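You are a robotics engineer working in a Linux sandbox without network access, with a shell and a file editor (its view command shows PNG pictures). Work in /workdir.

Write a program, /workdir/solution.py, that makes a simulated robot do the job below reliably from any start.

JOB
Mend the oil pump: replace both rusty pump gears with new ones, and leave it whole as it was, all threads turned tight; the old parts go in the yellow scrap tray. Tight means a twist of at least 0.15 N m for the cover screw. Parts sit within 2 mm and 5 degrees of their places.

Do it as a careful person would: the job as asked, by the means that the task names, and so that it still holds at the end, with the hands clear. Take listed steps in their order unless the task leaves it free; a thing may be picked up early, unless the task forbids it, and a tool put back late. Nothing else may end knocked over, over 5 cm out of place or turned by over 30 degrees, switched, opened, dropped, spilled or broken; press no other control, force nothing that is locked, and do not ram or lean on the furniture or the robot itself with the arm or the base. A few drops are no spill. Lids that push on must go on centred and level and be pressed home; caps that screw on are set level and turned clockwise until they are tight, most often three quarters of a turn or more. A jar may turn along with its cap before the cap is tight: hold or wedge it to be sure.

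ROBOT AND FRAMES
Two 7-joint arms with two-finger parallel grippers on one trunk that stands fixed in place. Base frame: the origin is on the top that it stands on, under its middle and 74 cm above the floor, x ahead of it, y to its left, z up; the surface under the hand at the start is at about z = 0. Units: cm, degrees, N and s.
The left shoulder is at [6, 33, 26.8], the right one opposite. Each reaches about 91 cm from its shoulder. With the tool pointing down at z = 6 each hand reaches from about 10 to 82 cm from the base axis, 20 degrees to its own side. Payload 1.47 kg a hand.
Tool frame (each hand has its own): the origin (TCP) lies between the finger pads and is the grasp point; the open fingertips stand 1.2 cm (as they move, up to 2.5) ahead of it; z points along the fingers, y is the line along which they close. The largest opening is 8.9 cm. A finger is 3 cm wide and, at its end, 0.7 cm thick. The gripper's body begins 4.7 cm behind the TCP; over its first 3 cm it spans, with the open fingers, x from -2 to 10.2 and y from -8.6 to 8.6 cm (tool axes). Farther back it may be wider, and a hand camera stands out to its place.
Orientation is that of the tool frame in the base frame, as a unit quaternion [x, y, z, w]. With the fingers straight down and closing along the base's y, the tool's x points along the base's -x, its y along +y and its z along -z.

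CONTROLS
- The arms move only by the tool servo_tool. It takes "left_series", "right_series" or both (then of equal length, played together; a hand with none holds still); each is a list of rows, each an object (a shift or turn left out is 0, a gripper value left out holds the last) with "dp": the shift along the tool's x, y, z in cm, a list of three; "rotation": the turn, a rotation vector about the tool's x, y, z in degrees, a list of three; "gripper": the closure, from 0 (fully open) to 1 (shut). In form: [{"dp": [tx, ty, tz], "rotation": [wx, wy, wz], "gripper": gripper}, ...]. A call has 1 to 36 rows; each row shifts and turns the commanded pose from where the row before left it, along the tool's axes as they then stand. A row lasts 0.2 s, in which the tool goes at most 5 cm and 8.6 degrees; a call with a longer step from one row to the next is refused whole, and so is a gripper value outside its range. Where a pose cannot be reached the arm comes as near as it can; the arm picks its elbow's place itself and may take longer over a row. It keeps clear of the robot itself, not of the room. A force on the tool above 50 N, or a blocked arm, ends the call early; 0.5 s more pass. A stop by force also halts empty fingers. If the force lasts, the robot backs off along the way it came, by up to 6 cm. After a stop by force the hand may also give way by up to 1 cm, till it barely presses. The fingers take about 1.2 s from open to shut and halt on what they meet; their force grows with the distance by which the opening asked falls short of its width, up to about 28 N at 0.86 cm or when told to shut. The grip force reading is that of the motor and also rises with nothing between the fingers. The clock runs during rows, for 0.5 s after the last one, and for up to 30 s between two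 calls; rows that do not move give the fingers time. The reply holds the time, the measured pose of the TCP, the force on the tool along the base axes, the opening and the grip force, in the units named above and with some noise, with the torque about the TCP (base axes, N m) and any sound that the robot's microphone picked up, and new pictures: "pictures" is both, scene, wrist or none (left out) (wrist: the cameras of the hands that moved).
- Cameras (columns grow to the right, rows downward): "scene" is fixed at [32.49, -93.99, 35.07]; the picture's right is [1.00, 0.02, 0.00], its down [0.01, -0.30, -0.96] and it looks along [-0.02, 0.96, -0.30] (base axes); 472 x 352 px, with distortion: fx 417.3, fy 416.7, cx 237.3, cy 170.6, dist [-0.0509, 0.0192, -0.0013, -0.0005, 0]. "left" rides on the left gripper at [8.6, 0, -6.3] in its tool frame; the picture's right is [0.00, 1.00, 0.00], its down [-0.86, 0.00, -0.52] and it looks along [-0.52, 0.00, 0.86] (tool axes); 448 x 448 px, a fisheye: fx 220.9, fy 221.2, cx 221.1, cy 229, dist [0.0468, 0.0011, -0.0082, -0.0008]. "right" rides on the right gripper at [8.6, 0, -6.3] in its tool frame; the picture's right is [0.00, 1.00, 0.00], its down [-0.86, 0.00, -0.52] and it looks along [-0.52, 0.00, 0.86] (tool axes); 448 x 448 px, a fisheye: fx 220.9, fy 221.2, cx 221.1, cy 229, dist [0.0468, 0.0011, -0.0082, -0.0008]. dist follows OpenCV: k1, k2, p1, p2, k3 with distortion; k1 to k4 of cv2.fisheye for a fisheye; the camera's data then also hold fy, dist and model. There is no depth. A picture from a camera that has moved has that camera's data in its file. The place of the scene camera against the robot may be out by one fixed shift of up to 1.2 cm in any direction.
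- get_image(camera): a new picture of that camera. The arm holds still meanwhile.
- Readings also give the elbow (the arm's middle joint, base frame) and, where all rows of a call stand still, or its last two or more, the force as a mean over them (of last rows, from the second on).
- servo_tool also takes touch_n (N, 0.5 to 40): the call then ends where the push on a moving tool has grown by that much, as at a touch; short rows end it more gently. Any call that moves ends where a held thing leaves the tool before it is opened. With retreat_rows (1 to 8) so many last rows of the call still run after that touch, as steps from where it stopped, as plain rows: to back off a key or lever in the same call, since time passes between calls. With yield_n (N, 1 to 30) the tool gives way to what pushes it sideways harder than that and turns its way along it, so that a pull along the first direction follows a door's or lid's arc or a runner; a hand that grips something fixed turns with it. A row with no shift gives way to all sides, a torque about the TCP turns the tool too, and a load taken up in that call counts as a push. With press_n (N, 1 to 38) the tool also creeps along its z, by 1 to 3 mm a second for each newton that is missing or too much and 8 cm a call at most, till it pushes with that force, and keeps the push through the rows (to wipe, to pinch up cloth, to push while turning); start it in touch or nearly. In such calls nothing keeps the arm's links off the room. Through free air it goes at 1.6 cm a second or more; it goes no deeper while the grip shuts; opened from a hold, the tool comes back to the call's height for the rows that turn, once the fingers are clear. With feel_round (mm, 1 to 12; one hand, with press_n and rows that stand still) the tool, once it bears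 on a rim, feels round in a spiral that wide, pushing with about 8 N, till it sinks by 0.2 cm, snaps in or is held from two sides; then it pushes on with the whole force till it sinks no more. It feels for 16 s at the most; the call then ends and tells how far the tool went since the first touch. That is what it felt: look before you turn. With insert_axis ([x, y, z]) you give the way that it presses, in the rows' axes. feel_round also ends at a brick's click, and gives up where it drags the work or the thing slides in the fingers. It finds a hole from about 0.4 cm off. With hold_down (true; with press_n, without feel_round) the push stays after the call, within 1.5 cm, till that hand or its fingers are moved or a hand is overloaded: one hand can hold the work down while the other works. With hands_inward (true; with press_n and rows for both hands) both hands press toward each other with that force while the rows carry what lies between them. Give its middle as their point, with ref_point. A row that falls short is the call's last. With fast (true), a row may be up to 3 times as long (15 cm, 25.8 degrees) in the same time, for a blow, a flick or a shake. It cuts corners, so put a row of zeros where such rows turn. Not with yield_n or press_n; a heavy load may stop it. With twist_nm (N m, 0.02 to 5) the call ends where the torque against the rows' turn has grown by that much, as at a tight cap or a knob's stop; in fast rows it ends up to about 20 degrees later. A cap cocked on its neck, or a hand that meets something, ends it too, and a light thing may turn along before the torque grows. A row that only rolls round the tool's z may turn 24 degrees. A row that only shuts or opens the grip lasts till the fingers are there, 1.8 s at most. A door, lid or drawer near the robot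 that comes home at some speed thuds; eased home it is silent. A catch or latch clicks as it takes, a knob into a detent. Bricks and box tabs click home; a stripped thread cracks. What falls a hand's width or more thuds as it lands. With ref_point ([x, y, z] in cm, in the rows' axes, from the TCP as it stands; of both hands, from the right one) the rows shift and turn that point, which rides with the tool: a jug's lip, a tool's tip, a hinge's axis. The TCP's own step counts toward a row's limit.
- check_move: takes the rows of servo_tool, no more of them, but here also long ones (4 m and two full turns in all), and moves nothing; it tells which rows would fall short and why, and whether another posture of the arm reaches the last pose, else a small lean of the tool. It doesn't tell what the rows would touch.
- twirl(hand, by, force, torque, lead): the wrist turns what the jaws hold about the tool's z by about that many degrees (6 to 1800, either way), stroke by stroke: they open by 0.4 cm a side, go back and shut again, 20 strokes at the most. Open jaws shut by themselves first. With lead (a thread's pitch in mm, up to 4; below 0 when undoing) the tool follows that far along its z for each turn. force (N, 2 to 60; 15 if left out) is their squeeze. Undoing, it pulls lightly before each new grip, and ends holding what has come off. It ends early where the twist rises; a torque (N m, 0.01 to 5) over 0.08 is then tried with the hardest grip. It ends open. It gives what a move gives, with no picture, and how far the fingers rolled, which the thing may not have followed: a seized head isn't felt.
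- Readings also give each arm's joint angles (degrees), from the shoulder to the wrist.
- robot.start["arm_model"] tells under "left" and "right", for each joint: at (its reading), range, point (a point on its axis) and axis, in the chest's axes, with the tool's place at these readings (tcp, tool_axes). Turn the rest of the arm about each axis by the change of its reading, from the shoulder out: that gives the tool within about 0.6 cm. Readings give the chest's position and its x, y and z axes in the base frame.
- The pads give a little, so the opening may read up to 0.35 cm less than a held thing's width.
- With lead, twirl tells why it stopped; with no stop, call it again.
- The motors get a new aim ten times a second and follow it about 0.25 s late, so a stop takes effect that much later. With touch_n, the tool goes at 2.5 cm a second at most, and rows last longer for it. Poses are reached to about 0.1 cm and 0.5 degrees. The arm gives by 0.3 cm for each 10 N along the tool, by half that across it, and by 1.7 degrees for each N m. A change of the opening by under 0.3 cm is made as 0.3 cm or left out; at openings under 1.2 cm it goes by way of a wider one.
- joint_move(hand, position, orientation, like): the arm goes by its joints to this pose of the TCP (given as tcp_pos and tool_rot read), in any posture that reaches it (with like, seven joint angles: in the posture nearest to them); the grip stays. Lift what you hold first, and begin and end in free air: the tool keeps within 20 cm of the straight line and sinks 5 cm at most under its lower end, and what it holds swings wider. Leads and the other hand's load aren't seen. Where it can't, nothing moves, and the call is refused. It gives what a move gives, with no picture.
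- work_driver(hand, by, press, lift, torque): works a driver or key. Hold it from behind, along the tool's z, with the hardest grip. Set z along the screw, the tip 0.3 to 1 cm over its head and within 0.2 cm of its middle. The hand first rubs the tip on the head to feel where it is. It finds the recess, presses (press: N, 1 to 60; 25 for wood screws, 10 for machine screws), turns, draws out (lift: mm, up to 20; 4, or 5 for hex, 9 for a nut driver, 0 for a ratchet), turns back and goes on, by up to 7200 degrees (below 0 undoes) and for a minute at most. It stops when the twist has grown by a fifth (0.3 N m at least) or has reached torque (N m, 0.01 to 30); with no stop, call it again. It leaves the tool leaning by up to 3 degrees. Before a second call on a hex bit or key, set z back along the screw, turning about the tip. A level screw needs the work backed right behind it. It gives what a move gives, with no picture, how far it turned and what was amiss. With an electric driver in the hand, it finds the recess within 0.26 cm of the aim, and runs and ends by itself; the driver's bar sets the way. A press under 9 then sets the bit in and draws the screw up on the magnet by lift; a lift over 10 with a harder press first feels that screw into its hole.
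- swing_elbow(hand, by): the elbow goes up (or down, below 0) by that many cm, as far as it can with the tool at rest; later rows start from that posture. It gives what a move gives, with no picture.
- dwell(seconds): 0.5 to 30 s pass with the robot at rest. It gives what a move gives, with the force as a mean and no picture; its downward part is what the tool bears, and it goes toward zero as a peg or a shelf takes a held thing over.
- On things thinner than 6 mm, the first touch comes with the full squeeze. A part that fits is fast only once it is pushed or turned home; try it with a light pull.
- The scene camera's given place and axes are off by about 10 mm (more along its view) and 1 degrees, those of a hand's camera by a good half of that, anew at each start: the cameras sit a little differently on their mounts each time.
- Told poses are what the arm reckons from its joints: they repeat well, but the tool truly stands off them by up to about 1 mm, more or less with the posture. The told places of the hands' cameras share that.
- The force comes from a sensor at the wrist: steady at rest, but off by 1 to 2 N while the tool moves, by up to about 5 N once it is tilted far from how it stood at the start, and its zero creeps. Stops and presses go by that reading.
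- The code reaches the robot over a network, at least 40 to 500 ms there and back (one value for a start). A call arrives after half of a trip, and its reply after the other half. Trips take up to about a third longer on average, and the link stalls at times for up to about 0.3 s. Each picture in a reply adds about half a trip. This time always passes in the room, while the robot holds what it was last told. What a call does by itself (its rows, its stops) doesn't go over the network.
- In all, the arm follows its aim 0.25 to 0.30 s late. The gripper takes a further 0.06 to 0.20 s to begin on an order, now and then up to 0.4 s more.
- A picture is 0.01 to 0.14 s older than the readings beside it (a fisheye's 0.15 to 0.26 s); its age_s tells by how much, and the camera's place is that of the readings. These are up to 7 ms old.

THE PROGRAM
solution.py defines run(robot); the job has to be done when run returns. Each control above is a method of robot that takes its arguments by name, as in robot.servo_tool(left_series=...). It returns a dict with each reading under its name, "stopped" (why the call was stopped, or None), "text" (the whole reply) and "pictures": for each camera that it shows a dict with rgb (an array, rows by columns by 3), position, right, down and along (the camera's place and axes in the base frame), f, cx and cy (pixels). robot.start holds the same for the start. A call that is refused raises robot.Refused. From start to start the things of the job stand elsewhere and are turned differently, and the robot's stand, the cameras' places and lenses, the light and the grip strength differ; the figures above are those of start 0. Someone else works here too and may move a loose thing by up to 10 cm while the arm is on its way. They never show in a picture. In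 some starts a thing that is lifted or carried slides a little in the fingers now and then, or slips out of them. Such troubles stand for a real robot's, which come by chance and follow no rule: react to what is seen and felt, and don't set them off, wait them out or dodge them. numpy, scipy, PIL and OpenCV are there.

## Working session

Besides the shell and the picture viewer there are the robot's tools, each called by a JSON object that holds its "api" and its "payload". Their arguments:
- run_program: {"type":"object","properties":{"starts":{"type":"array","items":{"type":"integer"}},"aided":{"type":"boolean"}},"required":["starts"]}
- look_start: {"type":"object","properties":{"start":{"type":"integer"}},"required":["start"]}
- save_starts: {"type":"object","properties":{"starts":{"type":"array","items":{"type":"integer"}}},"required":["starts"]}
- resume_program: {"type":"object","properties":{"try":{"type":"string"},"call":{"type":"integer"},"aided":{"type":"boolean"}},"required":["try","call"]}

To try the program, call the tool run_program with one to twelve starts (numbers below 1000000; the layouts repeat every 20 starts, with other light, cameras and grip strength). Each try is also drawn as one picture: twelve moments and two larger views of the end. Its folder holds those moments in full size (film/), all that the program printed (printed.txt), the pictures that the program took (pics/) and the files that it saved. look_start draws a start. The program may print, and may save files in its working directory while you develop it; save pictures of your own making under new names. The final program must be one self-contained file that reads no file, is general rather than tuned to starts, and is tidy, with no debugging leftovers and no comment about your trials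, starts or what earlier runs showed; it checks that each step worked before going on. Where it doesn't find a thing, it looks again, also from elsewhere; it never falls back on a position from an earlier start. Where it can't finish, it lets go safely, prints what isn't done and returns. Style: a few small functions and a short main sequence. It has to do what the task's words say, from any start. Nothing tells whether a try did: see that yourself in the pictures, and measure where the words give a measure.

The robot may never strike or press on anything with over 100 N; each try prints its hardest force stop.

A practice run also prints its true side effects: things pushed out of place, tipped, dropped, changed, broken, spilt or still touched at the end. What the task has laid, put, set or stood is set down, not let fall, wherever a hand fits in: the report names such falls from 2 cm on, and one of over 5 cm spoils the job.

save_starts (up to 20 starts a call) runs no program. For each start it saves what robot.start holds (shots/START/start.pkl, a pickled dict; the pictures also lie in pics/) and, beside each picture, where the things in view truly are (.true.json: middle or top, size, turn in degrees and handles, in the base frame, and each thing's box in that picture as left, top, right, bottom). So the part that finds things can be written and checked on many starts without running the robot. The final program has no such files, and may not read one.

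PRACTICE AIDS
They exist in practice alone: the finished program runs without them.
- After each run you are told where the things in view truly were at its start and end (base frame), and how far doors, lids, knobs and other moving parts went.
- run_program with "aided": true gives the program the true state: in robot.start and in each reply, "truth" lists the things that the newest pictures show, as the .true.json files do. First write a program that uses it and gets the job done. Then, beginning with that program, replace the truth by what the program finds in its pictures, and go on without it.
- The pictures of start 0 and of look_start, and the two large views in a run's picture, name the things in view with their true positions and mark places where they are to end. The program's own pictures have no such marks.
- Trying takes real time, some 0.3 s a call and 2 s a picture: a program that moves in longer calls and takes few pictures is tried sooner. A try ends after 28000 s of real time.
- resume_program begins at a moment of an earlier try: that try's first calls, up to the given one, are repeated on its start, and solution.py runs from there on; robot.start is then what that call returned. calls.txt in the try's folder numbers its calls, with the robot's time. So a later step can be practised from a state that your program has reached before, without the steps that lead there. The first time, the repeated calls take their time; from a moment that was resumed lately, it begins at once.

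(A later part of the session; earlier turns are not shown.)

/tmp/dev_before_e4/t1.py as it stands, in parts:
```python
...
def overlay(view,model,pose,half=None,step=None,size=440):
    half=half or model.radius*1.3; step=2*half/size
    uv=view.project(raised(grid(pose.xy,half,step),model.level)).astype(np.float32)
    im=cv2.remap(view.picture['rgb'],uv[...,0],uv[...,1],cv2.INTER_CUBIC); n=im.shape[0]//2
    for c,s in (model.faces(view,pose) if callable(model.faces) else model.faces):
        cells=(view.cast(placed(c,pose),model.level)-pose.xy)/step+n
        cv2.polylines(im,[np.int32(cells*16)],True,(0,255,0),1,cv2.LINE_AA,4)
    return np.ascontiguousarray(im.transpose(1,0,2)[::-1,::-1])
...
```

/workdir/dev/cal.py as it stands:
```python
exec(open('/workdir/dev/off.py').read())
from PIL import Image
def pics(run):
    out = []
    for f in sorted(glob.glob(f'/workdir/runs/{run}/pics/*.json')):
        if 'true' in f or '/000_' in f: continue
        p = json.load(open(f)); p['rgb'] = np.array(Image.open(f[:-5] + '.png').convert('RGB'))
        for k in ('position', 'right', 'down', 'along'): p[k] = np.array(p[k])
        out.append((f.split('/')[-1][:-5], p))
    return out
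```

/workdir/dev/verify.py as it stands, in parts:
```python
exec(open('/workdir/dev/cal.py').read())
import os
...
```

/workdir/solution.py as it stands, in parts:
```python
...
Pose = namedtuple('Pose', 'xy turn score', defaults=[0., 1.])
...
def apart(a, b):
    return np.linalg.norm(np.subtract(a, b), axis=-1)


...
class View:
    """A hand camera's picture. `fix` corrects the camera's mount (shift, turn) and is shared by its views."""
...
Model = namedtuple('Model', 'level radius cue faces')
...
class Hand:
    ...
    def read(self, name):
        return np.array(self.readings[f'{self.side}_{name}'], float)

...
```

View /tmp/m.png

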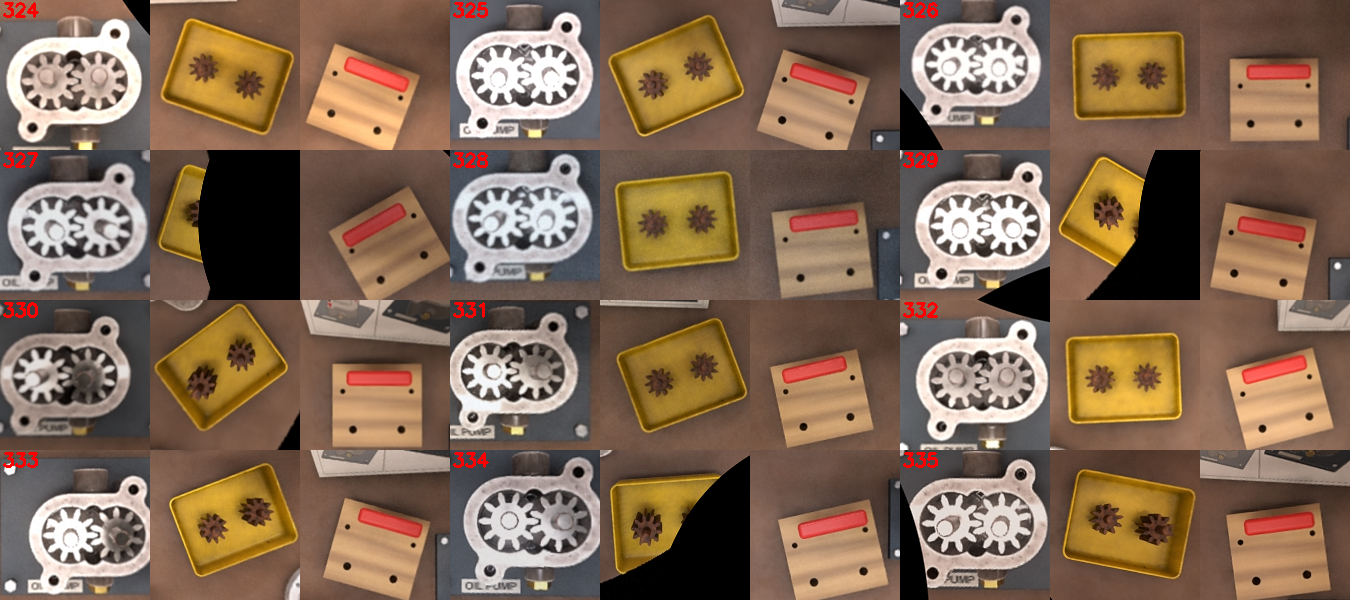

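```bash
cd /workdir && sed -n 1205,1300p solution.py; sed -n 428,452p runs/050_start330/calls.txt
```

```text
    pose = locate(bench.look_twice(middle), LYING_KEY, middle, .8, .05, key.turn + np.arange(-6, 7, 1.5), .8)
    key = Part(pose.xy - 4.4 * unit(pose.turn), HANDLE_RADIUS, pose.turn, 90)
    angle = take_by_ends(bench, key, [grip for grip in end_grips(key) if -81 < grip[1] < 40])
    seat_key(bench, KEY_TOP - HANDLE_RADIUS, CIRCLE, -angle)
    bench.hand.rise(18)


def find_key(bench):
    """Find a key that has fallen, and get it to stand in its hole again."""
    cramped = False
    for _ in range(6):
        key = find(bench, make_out_key, 'the key')
        if abs(key.z + HANDLE_RADIUS - KEY_TOP) < .6:
            return Pose(key.xy, key.turn)
        if cramped or abs(key.lean - 90) > 6 or key.z > 1.4:
            lay_key(bench, key)
            cramped = False
            continue
        try:
            stand_key(bench, key)
            return bench.home
        except Trouble:
            cramped = True
            free_hand(bench)
    raise Trouble('the key would not stand up')


def hold_key(bench):
    """Take the key out of its hole. It may lean a little there, so its tip is taken to lie at the hole."""
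    if bench.hand.load:
        return
    rough, bench.key = bench.key or find_key(bench), None
    bench.use(rough.xy, bench.pump.xy)
    bench.go_for(rough.xy)
    rough = refind(bench, KEY, rough, 26)
    key = locate(bench.look_twice(rough.xy, 20, 7), KEY, rough.xy, 1, .05, rough.turn + np.arange(-8, 9, 2), 1.)
    goals = [aim(key.xy, KEY_TOP, (0, 0, .4), key.turn + side) for side in (-90, 90)]
    if not bench.home or apart(bench.home.xy, key.xy) > 1.5:
        bench.home = key
    take(bench, BY_HANDLE, Part(bench.home.xy, KEY_TOP, key.turn), bench.choose(goals, BY_HANDLE.opening))


def drive(hand):
    """Work the key on the head that it touches, and tell whether the screw has come tight."""
    hand.move(hand.here._replace(z=hand.here.z + .8))
    hand.readings = hand.robot.work_driver(hand=hand.side, by=2200, press=10, lift=5, torque=.35)
    hand.track(afresh=True)
    if 'twist' in str(hand.readings['stopped']):
        return True
    tight = hand.servo([{'rotation': [0, 0, 2]}] * 20, twist_nm=.2)
    hand.servo(hand.roll(-3))
    return tight


def tighten_screw(bench, index):
    """Turn a screw tight with the key. Where its tip misses the recess, it is set on a little to each side."""
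    hold_key(bench)
    hand = bench.hand
    xy = placed(SCREWS[index], hand.pump)
    turns = bearing(xy - hand.base) + hand.load.turn + np.array([40, 60, 80])
    for shift in [(0, 0), (.3, 0), (-.3, 0), (0, .3), (0, -.3), (.6, 0), (-.6, 0), (0, 0)]:
        load, hand.load = hand.load, hand.load._replace(point=hand.load.point + (*shift, 0))
        if hand.lower(bring(bench, xy, COVER_TOP + HEAD_HIGH + BY_HANDLE.below, turns, 0).z, slow=1.) > 1:
            hand.pull()
            raise Trouble('the key has slid down in the fingers')
        tight = drive(hand)
        hand.pull()
        if tight:
            return
        hand.load = load
    raise Trouble('the key did not get a screw tight')


def return_key(bench):
    hold_key(bench)
    try:
        seat_key(bench, KEY_TOP, [bench.home.turn])
    except OutOfReach:
        seat_key(bench, KEY_TOP, [bench.home.turn + 180])
    bench.key = refind(bench, KEY, bench.home, 24)


# ---------------------------------------------------------------- the gears

def stub_grip(gear, heading, tilt=0.):
    """Where the hand grips the upper stub, with the fingers' lowest edge just at the gear's face."""
    slant = np.radians(tilt + gear.lean * np.cos(np.radians(heading - gear.turn)))
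    sin, cos = abs(np.sin(slant)), np.cos(slant)
    along, gap = 1.5 - 2.1 * sin, .2 * bool(gear.lean or tilt)
    point = np.sign(slant) * (along * cos - 1.5 - gap * sin), 0, TIP + along * sin + gap * cos
    return aim(gear.xy, gear.z, point, heading, tilt)


def over_stub(bench, gear):
    return bench.choose([stub_grip(gear, heading) for heading in CIRCLE])

428 829.0 s servo_tool
429 830.4 s servo_tool
430 833.5 s servo_tool
431 833.6 s check_move
432 837.7 s servo_tool
433 840.7 s servo_tool
434 841.5 s servo_tool
435 863.4 s work_driver
436 865.6 s servo_tool
437 865.7 s check_move
438 868.4 s servo_tool
439 871.7 s servo_tool
440 872.6 s servo_tool
441 893.6 s work_driver
442 895.8 s servo_tool
443 895.9 s check_move
444 899.1 s servo_tool
445 907.4 s servo_tool
446 908.4 s servo_tool
447 908.6 s check_move
448 910.1 s servo_tool
449 911.1 s dwell
450 911.2 s get_image
451 912.5 s servo_tool
452 917.8 s servo_tool
```

View /workdir/runs/050_start330/film.png

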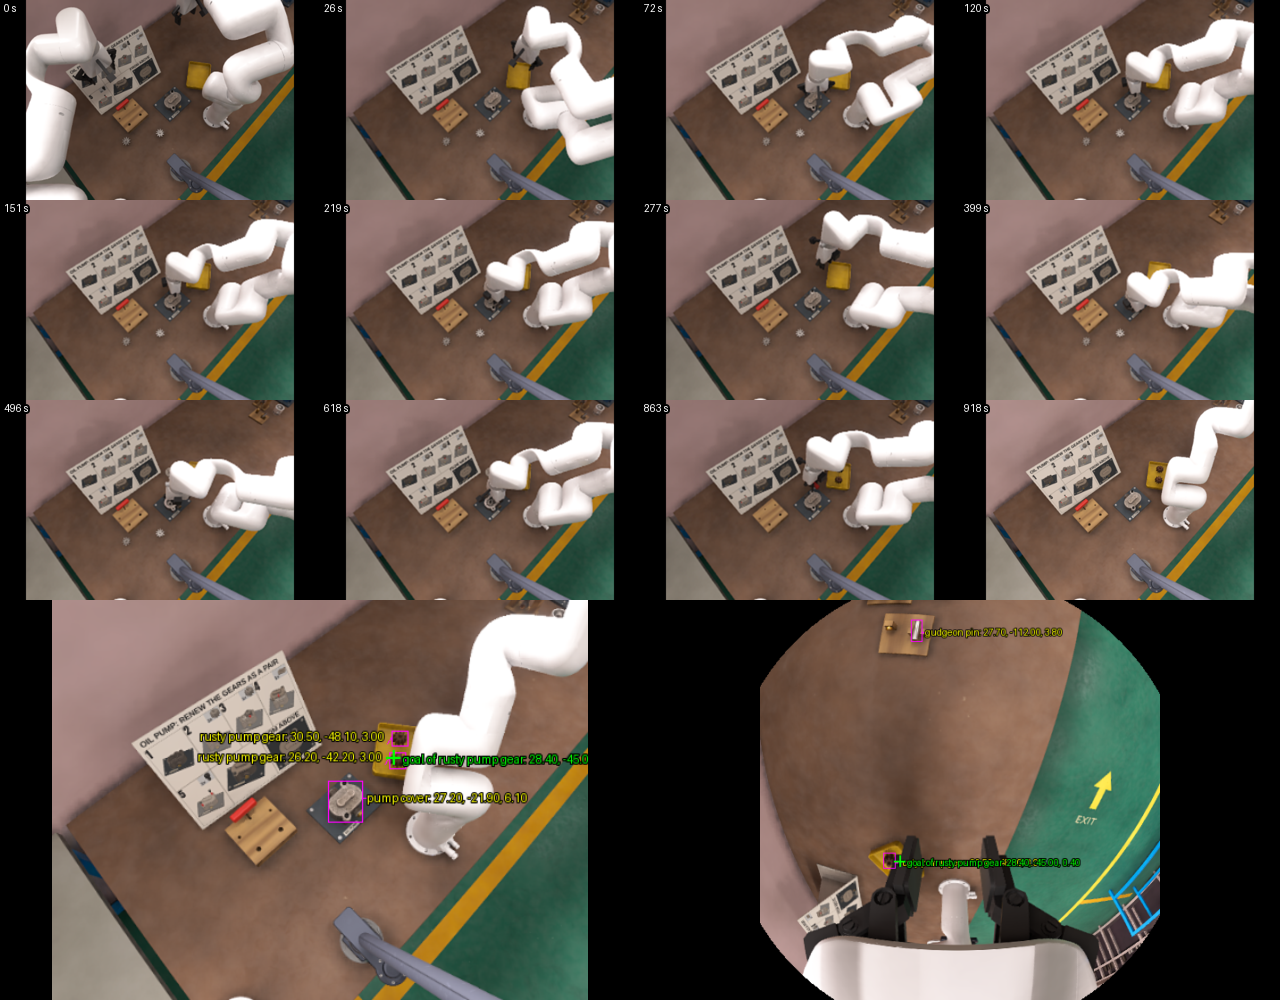

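```bash
cd /workdir && cat > dev/probe_twist.py <<'E'
def run(robot):
    print(robot.start['stopped'])
    print(robot.start['text'][:900])
    side = 'right' if robot.start['right_finger_force'] > robot.start['left_finger_force'] else 'left'
    r = robot.servo_tool(**{side + '_series': [{'rotation': [0, 0, -1]}] * 4})
    for i in range(12):
        r = robot.servo_tool(**{side + '_series': [{'rotation': [0, 0, 1.5]}] * 2 + [{}] * 2})
        print(i, r[side + '_wrist_torque'], r[side + '_tcp_pos'], r['stopped'])
        if abs(r[side + '_wrist_torque'][2]) > .3:
            break
E
cp dev/probe_twist.py solution.py; sed -n 355,370p runs/050_start324/calls.txt
```

```text
355 665.9 s servo_tool
356 667.4 s servo_tool
357 669.7 s servo_tool
358 669.9 s check_move
359 674.0 s servo_tool
360 678.0 s servo_tool
361 678.9 s servo_tool
362 698.2 s work_driver
363 700.6 s servo_tool
364 700.8 s check_move
365 702.5 s servo_tool
366 706.5 s servo_tool
367 707.5 s servo_tool
368 727.8 s work_driver
369 730.2 s servo_tool
370 730.3 s check_move
```

{"api": "resume_program", "payload": {"try": "050_start330", "call": 435}}

```text
start 330: the program ran to its end; ended at 869 s after 4 calls; force stops 0; side effects: op key is still touched; picture: runs/051_start330/film.png
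truly, at the start (base frame, cm): new pump gear middle [19.5, -5.2, 2.6], turned -85.0 degrees; new pump gear middle [28.2, 9.7, 2.6], turned 64.0 degrees; pump cover middle [27.2, -22.0, 6.1], turned -90.0 degrees; cover screw middle [23.7, -18.9, 5.4], turned -90.0 degrees; cover screw middle [30.7, -25.1, 5.4], turned -90.0 degrees; yellow scrap tray top [28.4, -45.0, 0.4], turned -53.0 degrees; red hex key middle [41.7, -0.7, 5.7], turned -90.0 degrees; leaflet middle [57.3, -11.2, 13.3], turned -95.0 degrees; gear board middle [37.5, -0.7, 1.6], turned -90.0 degrees; yellow scrap tray middle [28.4, -45.0, 1.5], turned -53.0 degrees
truly, at the end (base frame, cm): new pump gear middle [27.2, -20.2, 3.7], turned -126.0 degrees; new pump gear middle [27.2, -23.8, 3.7], turned 37.0 degrees; pump cover middle [27.2, -22.0, 6.1], turned -89.0 degrees; cover screw middle [23.7, -18.9, 5.4], turned 9.0 degrees; cover screw middle [30.7, -25.1, 5.4], turned 7.0 degrees; rusty pump gear middle [26.2, -42.2, 3.0], turned -152.0 degrees; rusty pump gear middle [30.5, -48.1, 3.0], turned -85.0 degrees; yellow scrap tray top [28.4, -45.0, 0.4], turned -53.0 degrees; red hex key middle [30.7, -25.1, 11.4], turned 176.0 degrees; yellow scrap tray middle [28.4, -45.0, 1.5], turned -53.0 degrees; gear board middle [37.5, -0.7, 1.6], turned -90.0 degrees; leaflet middle [57.3, -11.2, 13.3], turned -95.0 degrees
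the twist has grown
time: 863.4
left_tcp_pos: [15.94, 90.05, 39.91]
left_tool_rot: [0.767, 0.642, 0.002, 0.001]
left_contact_force: [0.2, -0.4, -0.4]
left_wrist_torque: [0.11, 0.02, -0.03]
left_width: 8.89
left_finger_force: 0.1
left_joint angles: [68.3, -40.7, -110.0, 49.2, -40.3, 108.9, 17.0]
left_elbow: [2.99, 53.9, 47.81]
right_tcp_pos: [30.72, -25.1, 17.08]
right_tool_rot: [1.0, 0.006, 0.002, -0.001]
right_contact_force: [-0.7, 0.3, -0.3]
right_wrist_torque: [0.02, -0.18, 0.0]
right_width: 1.8
right_finger_force: 28.0
right_joint angles: [29.6, -41.6, -11.6, 161.1, -8.8, 59.9, 24.5]
right_elbow: [-7.0, -41.62, 52.11]
chest position: [-0.01, -0.01, 26.79]
chest axes: [[1.0, 0.0, 0.0], [0.0, 1.0, 0.0], [0.0, 0.0, 1.0]]
turned: 4.0
stopped: the twist has grown
0 [0.03, -0.13, -0.01] [30.73, -25.11, 17.08] None
1 [-0.01, -0.16, 0.0] [30.72, -25.09, 17.08] None
2 [-0.02, -0.19, 0.47] [30.74, -25.08, 17.08] None
```

{"api": "resume_program", "payload": {"try": "050_start324", "call": 368}}

```text
start 324: the program ran to its end; ended at 735 s after 5 calls; force stops 0; side effects: op key is still touched; picture: runs/052_start324/film.png
truly, at the start (base frame, cm): new pump gear middle [38.8, -7.2, 2.6], turned 97.0 degrees; new pump gear middle [32.1, -1.4, 2.6], turned 52.0 degrees; pump cover middle [27.2, -12.0, 6.1], turned -90.0 degrees; cover screw middle [23.7, -8.9, 5.4], turned -90.0 degrees; cover screw middle [30.7, -15.1, 5.4], turned -90.0 degrees; yellow scrap tray top [40.8, -42.1, 0.4], turned -109.0 degrees; yellow scrap tray middle [40.8, -42.1, 1.5], turned -109.0 degrees; red hex key middle [24.6, 10.8, 5.7], turned -111.0 degrees; leaflet middle [62.1, -22.5, 13.3], turned -89.0 degrees; gear board middle [20.6, 12.3, 1.6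], turned -111.0 degrees
truly, at the end (base frame, cm): new pump gear middle [27.2, -13.8, 3.7], turned 108.0 degrees; new pump gear middle [27.2, -10.2, 3.7], turned 54.0 degrees; pump cover middle [27.2, -12.0, 6.1], turned -90.0 degrees; cover screw middle [23.7, -8.9, 5.4], turned -150.0 degrees; cover screw middle [30.7, -15.1, 5.4], turned 130.0 degrees; rusty pump gear middle [42.1, -38.8, 3.0], turned -138.0 degrees; rusty pump gear middle [39.6, -45.4, 3.0], turned -132.0 degrees; yellow scrap tray top [40.8, -42.1, 0.4], turned -109.0 degrees; red hex key middle [23.7, -8.9, 11.4], turned -100.0 degrees; gear board middle [20.6, 12.3, 1.6], turned -111.0 degrees; yellow scrap tray middle [40.8, -42.1, 1.5], turned -109.0 degrees; leaflet middle [62.1, -22.5, 13.3], turned -89.0 degrees
the twist has grown
time: 727.8
left_tcp_pos: [16.07, 90.17, 39.88]
left_tool_rot: [0.765, 0.643, -0.003, 0.0]
left_contact_force: [-0.1, -0.5, -0.2]
left_wrist_torque: [0.07, 0.0, -0.01]
left_width: 8.89
left_finger_force: 0.1
left_joint angles: [-67.2, 29.9, -23.5, 49.5, 11.5, 102.7, -5.2]
left_elbow: [11.31, 51.11, 49.79]
right_tcp_pos: [23.74, -8.82, 17.08]
right_tool_rot: [0.725, 0.689, -0.002, -0.006]
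right_contact_force: [0.3, 0.7, 0.7]
right_wrist_torque: [-0.11, 0.14, 0.0]
right_width: 1.8
right_finger_force: 27.6
right_joint angles: [58.6, -30.2, -5.2, 154.6, -2.4, 55.7, -31.6]
right_elbow: [1.1, -42.01, 54.81]
chest position: [0.0, 0.0, 26.8]
chest axes: [[1.0, 0.0, 0.0], [0.0, 1.0, 0.0], [0.0, 0.0, 1.0]]
turned: 3.0
stopped: the twist has grown
0 [-0.07, 0.12, 0.0] [23.73, -8.81, 17.08] None
1 [-0.03, 0.08, 0.0] [23.74, -8.81, 17.08] None
2 [-0.03, 0.11, 0.0] [23.74, -8.81, 17.08] None
3 [-0.17, 0.04, 0.51] [23.69, -8.8, 17.08] None
```

{"api": "resume_program", "payload": {"try": "050_start330", "call": 441}}

```text
start 330: the program ran to its end; ended at 901 s after 5 calls; force stops 0; side effects: op key is still touched; picture: runs/053_start330/film.png
truly, at the start (base frame, cm): new pump gear middle [19.5, -5.2, 2.6], turned -85.0 degrees; new pump gear middle [28.2, 9.7, 2.6], turned 64.0 degrees; pump cover middle [27.2, -22.0, 6.1], turned -90.0 degrees; cover screw middle [23.7, -18.9, 5.4], turned -90.0 degrees; cover screw middle [30.7, -25.1, 5.4], turned -90.0 degrees; yellow scrap tray top [28.4, -45.0, 0.4], turned -53.0 degrees; red hex key middle [41.7, -0.7, 5.7], turned -90.0 degrees; leaflet middle [57.3, -11.2, 13.3], turned -95.0 degrees; gear board middle [37.5, -0.7, 1.6], turned -90.0 degrees; yellow scrap tray middle [28.4, -45.0, 1.5], turned -53.0 degrees
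truly, at the end (base frame, cm): pump cover middle [27.2, -21.9, 6.1], turned -89.0 degrees; cover screw middle [23.7, -18.9, 5.4], turned 0.0 degrees; cover screw middle [30.7, -25.1, 5.4], turned 7.0 degrees; rusty pump gear middle [26.2, -42.2, 3.0], turned -152.0 degrees; rusty pump gear middle [30.5, -48.1, 3.0], turned -85.0 degrees; yellow scrap tray top [28.4, -45.0, 0.4], turned -53.0 degrees; red hex key middle [23.7, -18.9, 11.4], turned -130.0 degrees; gear board middle [37.5, -0.7, 1.6], turned -90.0 degrees; yellow scrap tray middle [28.4, -45.0, 1.5], turned -53.0 degrees; leaflet middle [57.3, -11.2, 13.3], turned -95.0 degrees
the twist has grown
time: 893.6
left_tcp_pos: [15.94, 90.05, 39.91]
left_tool_rot: [0.767, 0.642, 0.002, 0.001]
left_contact_force: [0.3, -0.3, -0.2]
left_wrist_torque: [0.08, 0.05, -0.02]
left_width: 8.89
left_finger_force: 0.1
left_joint angles: [68.3, -40.7, -110.0, 49.2, -40.3, 108.9, 17.0]
left_elbow: [2.99, 53.9, 47.81]
right_tcp_pos: [23.62, -19.0, 17.07]
right_tool_rot: [0.879, 0.477, 0.011, -0.001]
right_contact_force: [-0.6, 0.1, -0.7]
right_wrist_torque: [0.01, -0.17, -0.02]
right_width: 1.8
right_finger_force: 28.0
right_joint angles: [48.9, -52.9, -10.2, 166.9, -9.2, 64.7, -10.5]
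right_elbow: [-6.6, -48.92, 48.61]
chest position: [-0.01, -0.01, 26.79]
chest axes: [[1.0, 0.0, 0.0], [0.0, 1.0, 0.0], [0.0, 0.0, 1.0]]
turned: 4.0
stopped: the twist has grown
0 [0.03, -0.16, -0.02] [23.63, -19.0, 17.07] None
1 [0.0, -0.15, -0.02] [23.62, -19.0, 17.07] None
2 [-0.05, -0.08, 0.25] [23.64, -18.97, 17.08] None
3 [-0.12, -0.07, 0.5] [23.68, -18.95, 17.08] None
```

```bash
cd /workdir && cp dev/final_v3.py solution.py && cmp solution.py runs/050_start335/solution.py && cmp solution.py runs/049_start312/solution.py && echo identical && python3 -m py_compile solution.py && grep -n -c "truth\|open(\|pickle\|savez\|imwrite" solution.py; grep -n "print(" solution.py; grep -h . runs/049_*/printed.txt runs/050_*/printed.txt | sort | uniq -c; grep -c . runs/049_*/printed.txt runs/050_*/printed.txt | grep -v ":0"; sed -n 1,14p solution.py; tail -45 solution.py
```

```text
identical
0
1499:            print(f'{step.__name__}: {trouble}')
1523:            print('Not done:', ', '.join(name for name, *_ in STEPS[number:]))
      1 fit_cover: a part slipped out of the fingers
      2 fit_gear: a part slipped out of the fingers
      4 fit_gear: the fingers did not get hold of a part
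      4 lift_cover: a part did not come free
      4 scrap_gear: a part slipped out of the fingers
runs/049_start312/printed.txt:1
runs/049_start314/printed.txt:1
runs/049_start315/printed.txt:1
runs/049_start316/printed.txt:4
runs/049_start317/printed.txt:1
runs/049_start318/printed.txt:1
runs/049_start319/printed.txt:1
runs/050_start324/printed.txt:1
runs/050_start330/printed.txt:1
runs/050_start331/printed.txt:1
runs/050_start334/printed.txt:1
runs/050_start335/printed.txt:1
"""Mend the oil pump: swap its two rusty gears for new ones and screw the cover down again."""
from collections import namedtuple
from contextlib import suppress

import cv2
import numpy as np
from scipy import ndimage
from scipy.optimize import least_squares
from scipy.spatial.transform import Rotation

# The parts, in cm. Places on the pump are counted from its middle; its long side is its y.
BOLTS = [(5.5, 7.4), (5.5, -7.4), (-5.5, -7.4), (-5.5, 7.4)]
SCREWS = [(3.5, -3.1), (-3.5, 3.1)]
SHAFTS = [(0, 1.75), (0, -1.75)]
    hand.rise()


def stand_clear(bench):
    free_hand(bench)
    bench.hand.park()


def persist(bench, step, *arguments):
    """Carry out a step, trying again after mishaps, and tell whether it is done."""
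    bench.misses = []
    for attempt in range(12):
        try:
            if attempt:
                free_hand(bench)
            step(bench, *arguments)
            return True
        except Exception as trouble:
            print(f'{step.__name__}: {trouble}')
            if isinstance(trouble, Lost):
                break
    return False


STEPS = [('finding the parts', find_parts),
         ('taking the cover off', lift_cover),
         ('scrapping the left gear', scrap_gear, 0),
         ('scrapping the right gear', scrap_gear, 1),
         ('fitting the new left gear', fit_gear, 0),
         ('fitting the new right gear', fit_gear, 1),
         ('putting the cover on', fit_cover),
         ('running the far screw in', run_in_screw, 0),
         ('running the near screw in', run_in_screw, 1),
         ('tightening the far screw', tighten_screw, 0),
         ('tightening the near screw', tighten_screw, 1),
         ('putting the key back', return_key)]


def run(robot):
    bench = Bench(robot)
    for number, (_, *step) in enumerate(STEPS):
        if not persist(bench, *step):
            print('Not done:', ', '.join(name for name, *_ in STEPS[number:]))
            break
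    persist(bench, stand_clear)
```

View /workdir/runs/050_start329/film.png

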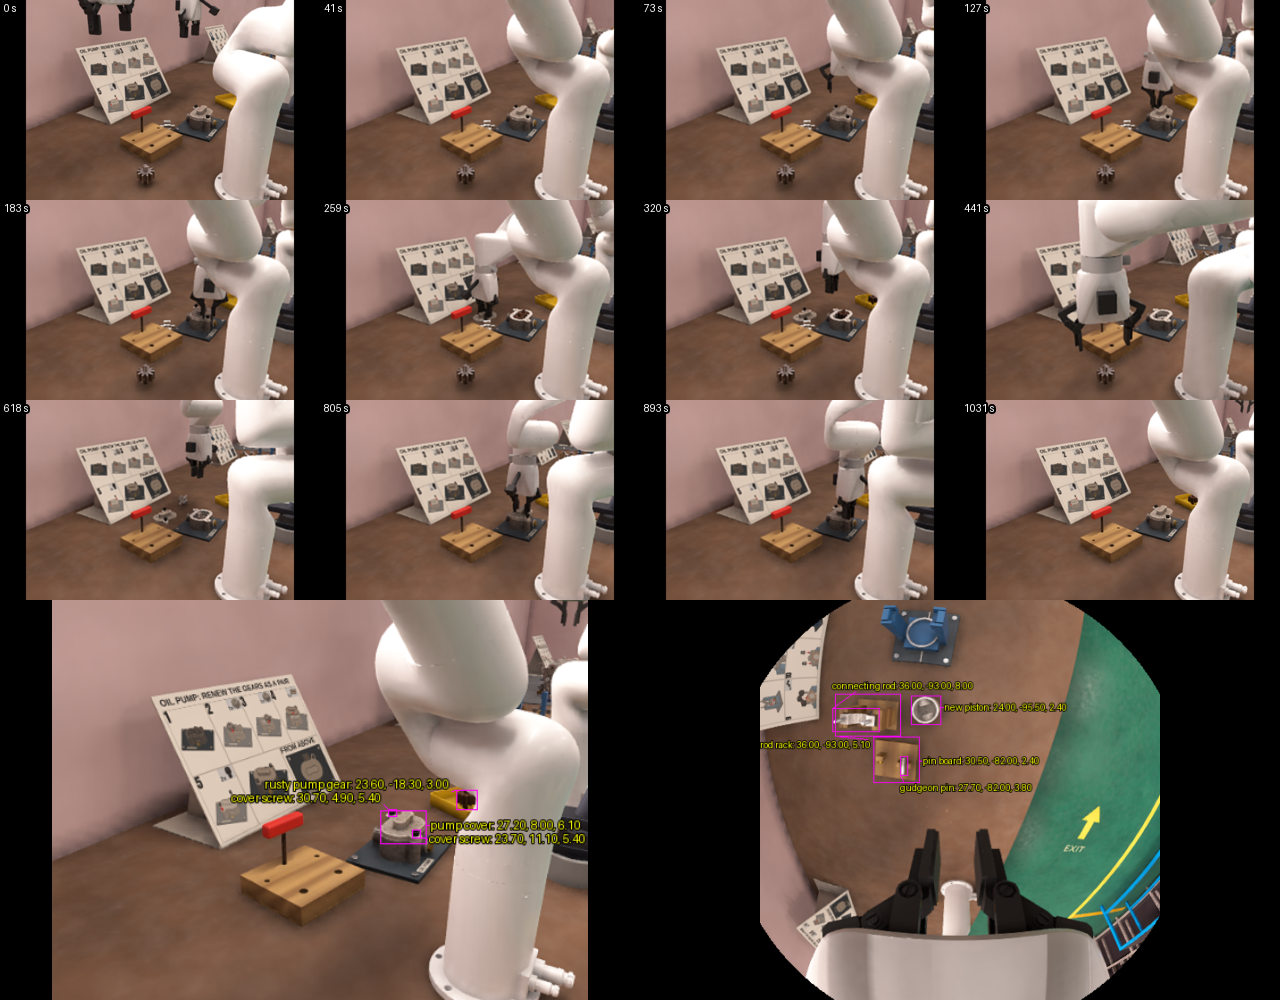

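```bash
cd /workdir && cat > /tmp/t329.py <<'E'
exec(open('/workdir/dev/cal.py').read())
xy = np.array((21.9, -21.3)); tiles = []
for name, p in pics('050_start329')[::-1]:
    if apart(p['position'][:2], xy) < 22 and len(tiles) < 4:
        t = np.ascontiguousarray(overlay(View(p, np.zeros(6)), Model(3, 11, None, []), Pose(xy), 11, 220, False)[:220, :220])
        cv2.putText(t, str(name)[-16:], (2, 16), 0, .5, (255, 0, 0), 1); tiles.append(t)
cv2.imwrite('/tmp/m.png', np.hstack(tiles)[..., ::-1])
E
python3 /tmp/t329.py; cmp solution.py dev/final_v3.py && echo final
```

```text
final
```

View /tmp/m.png

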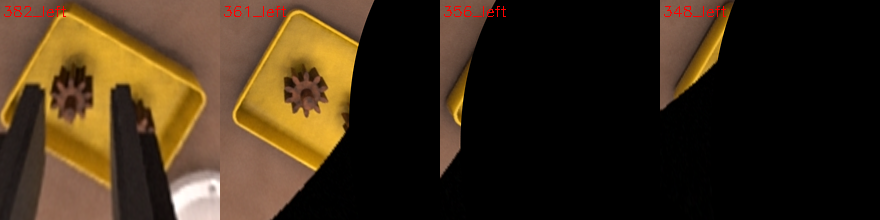

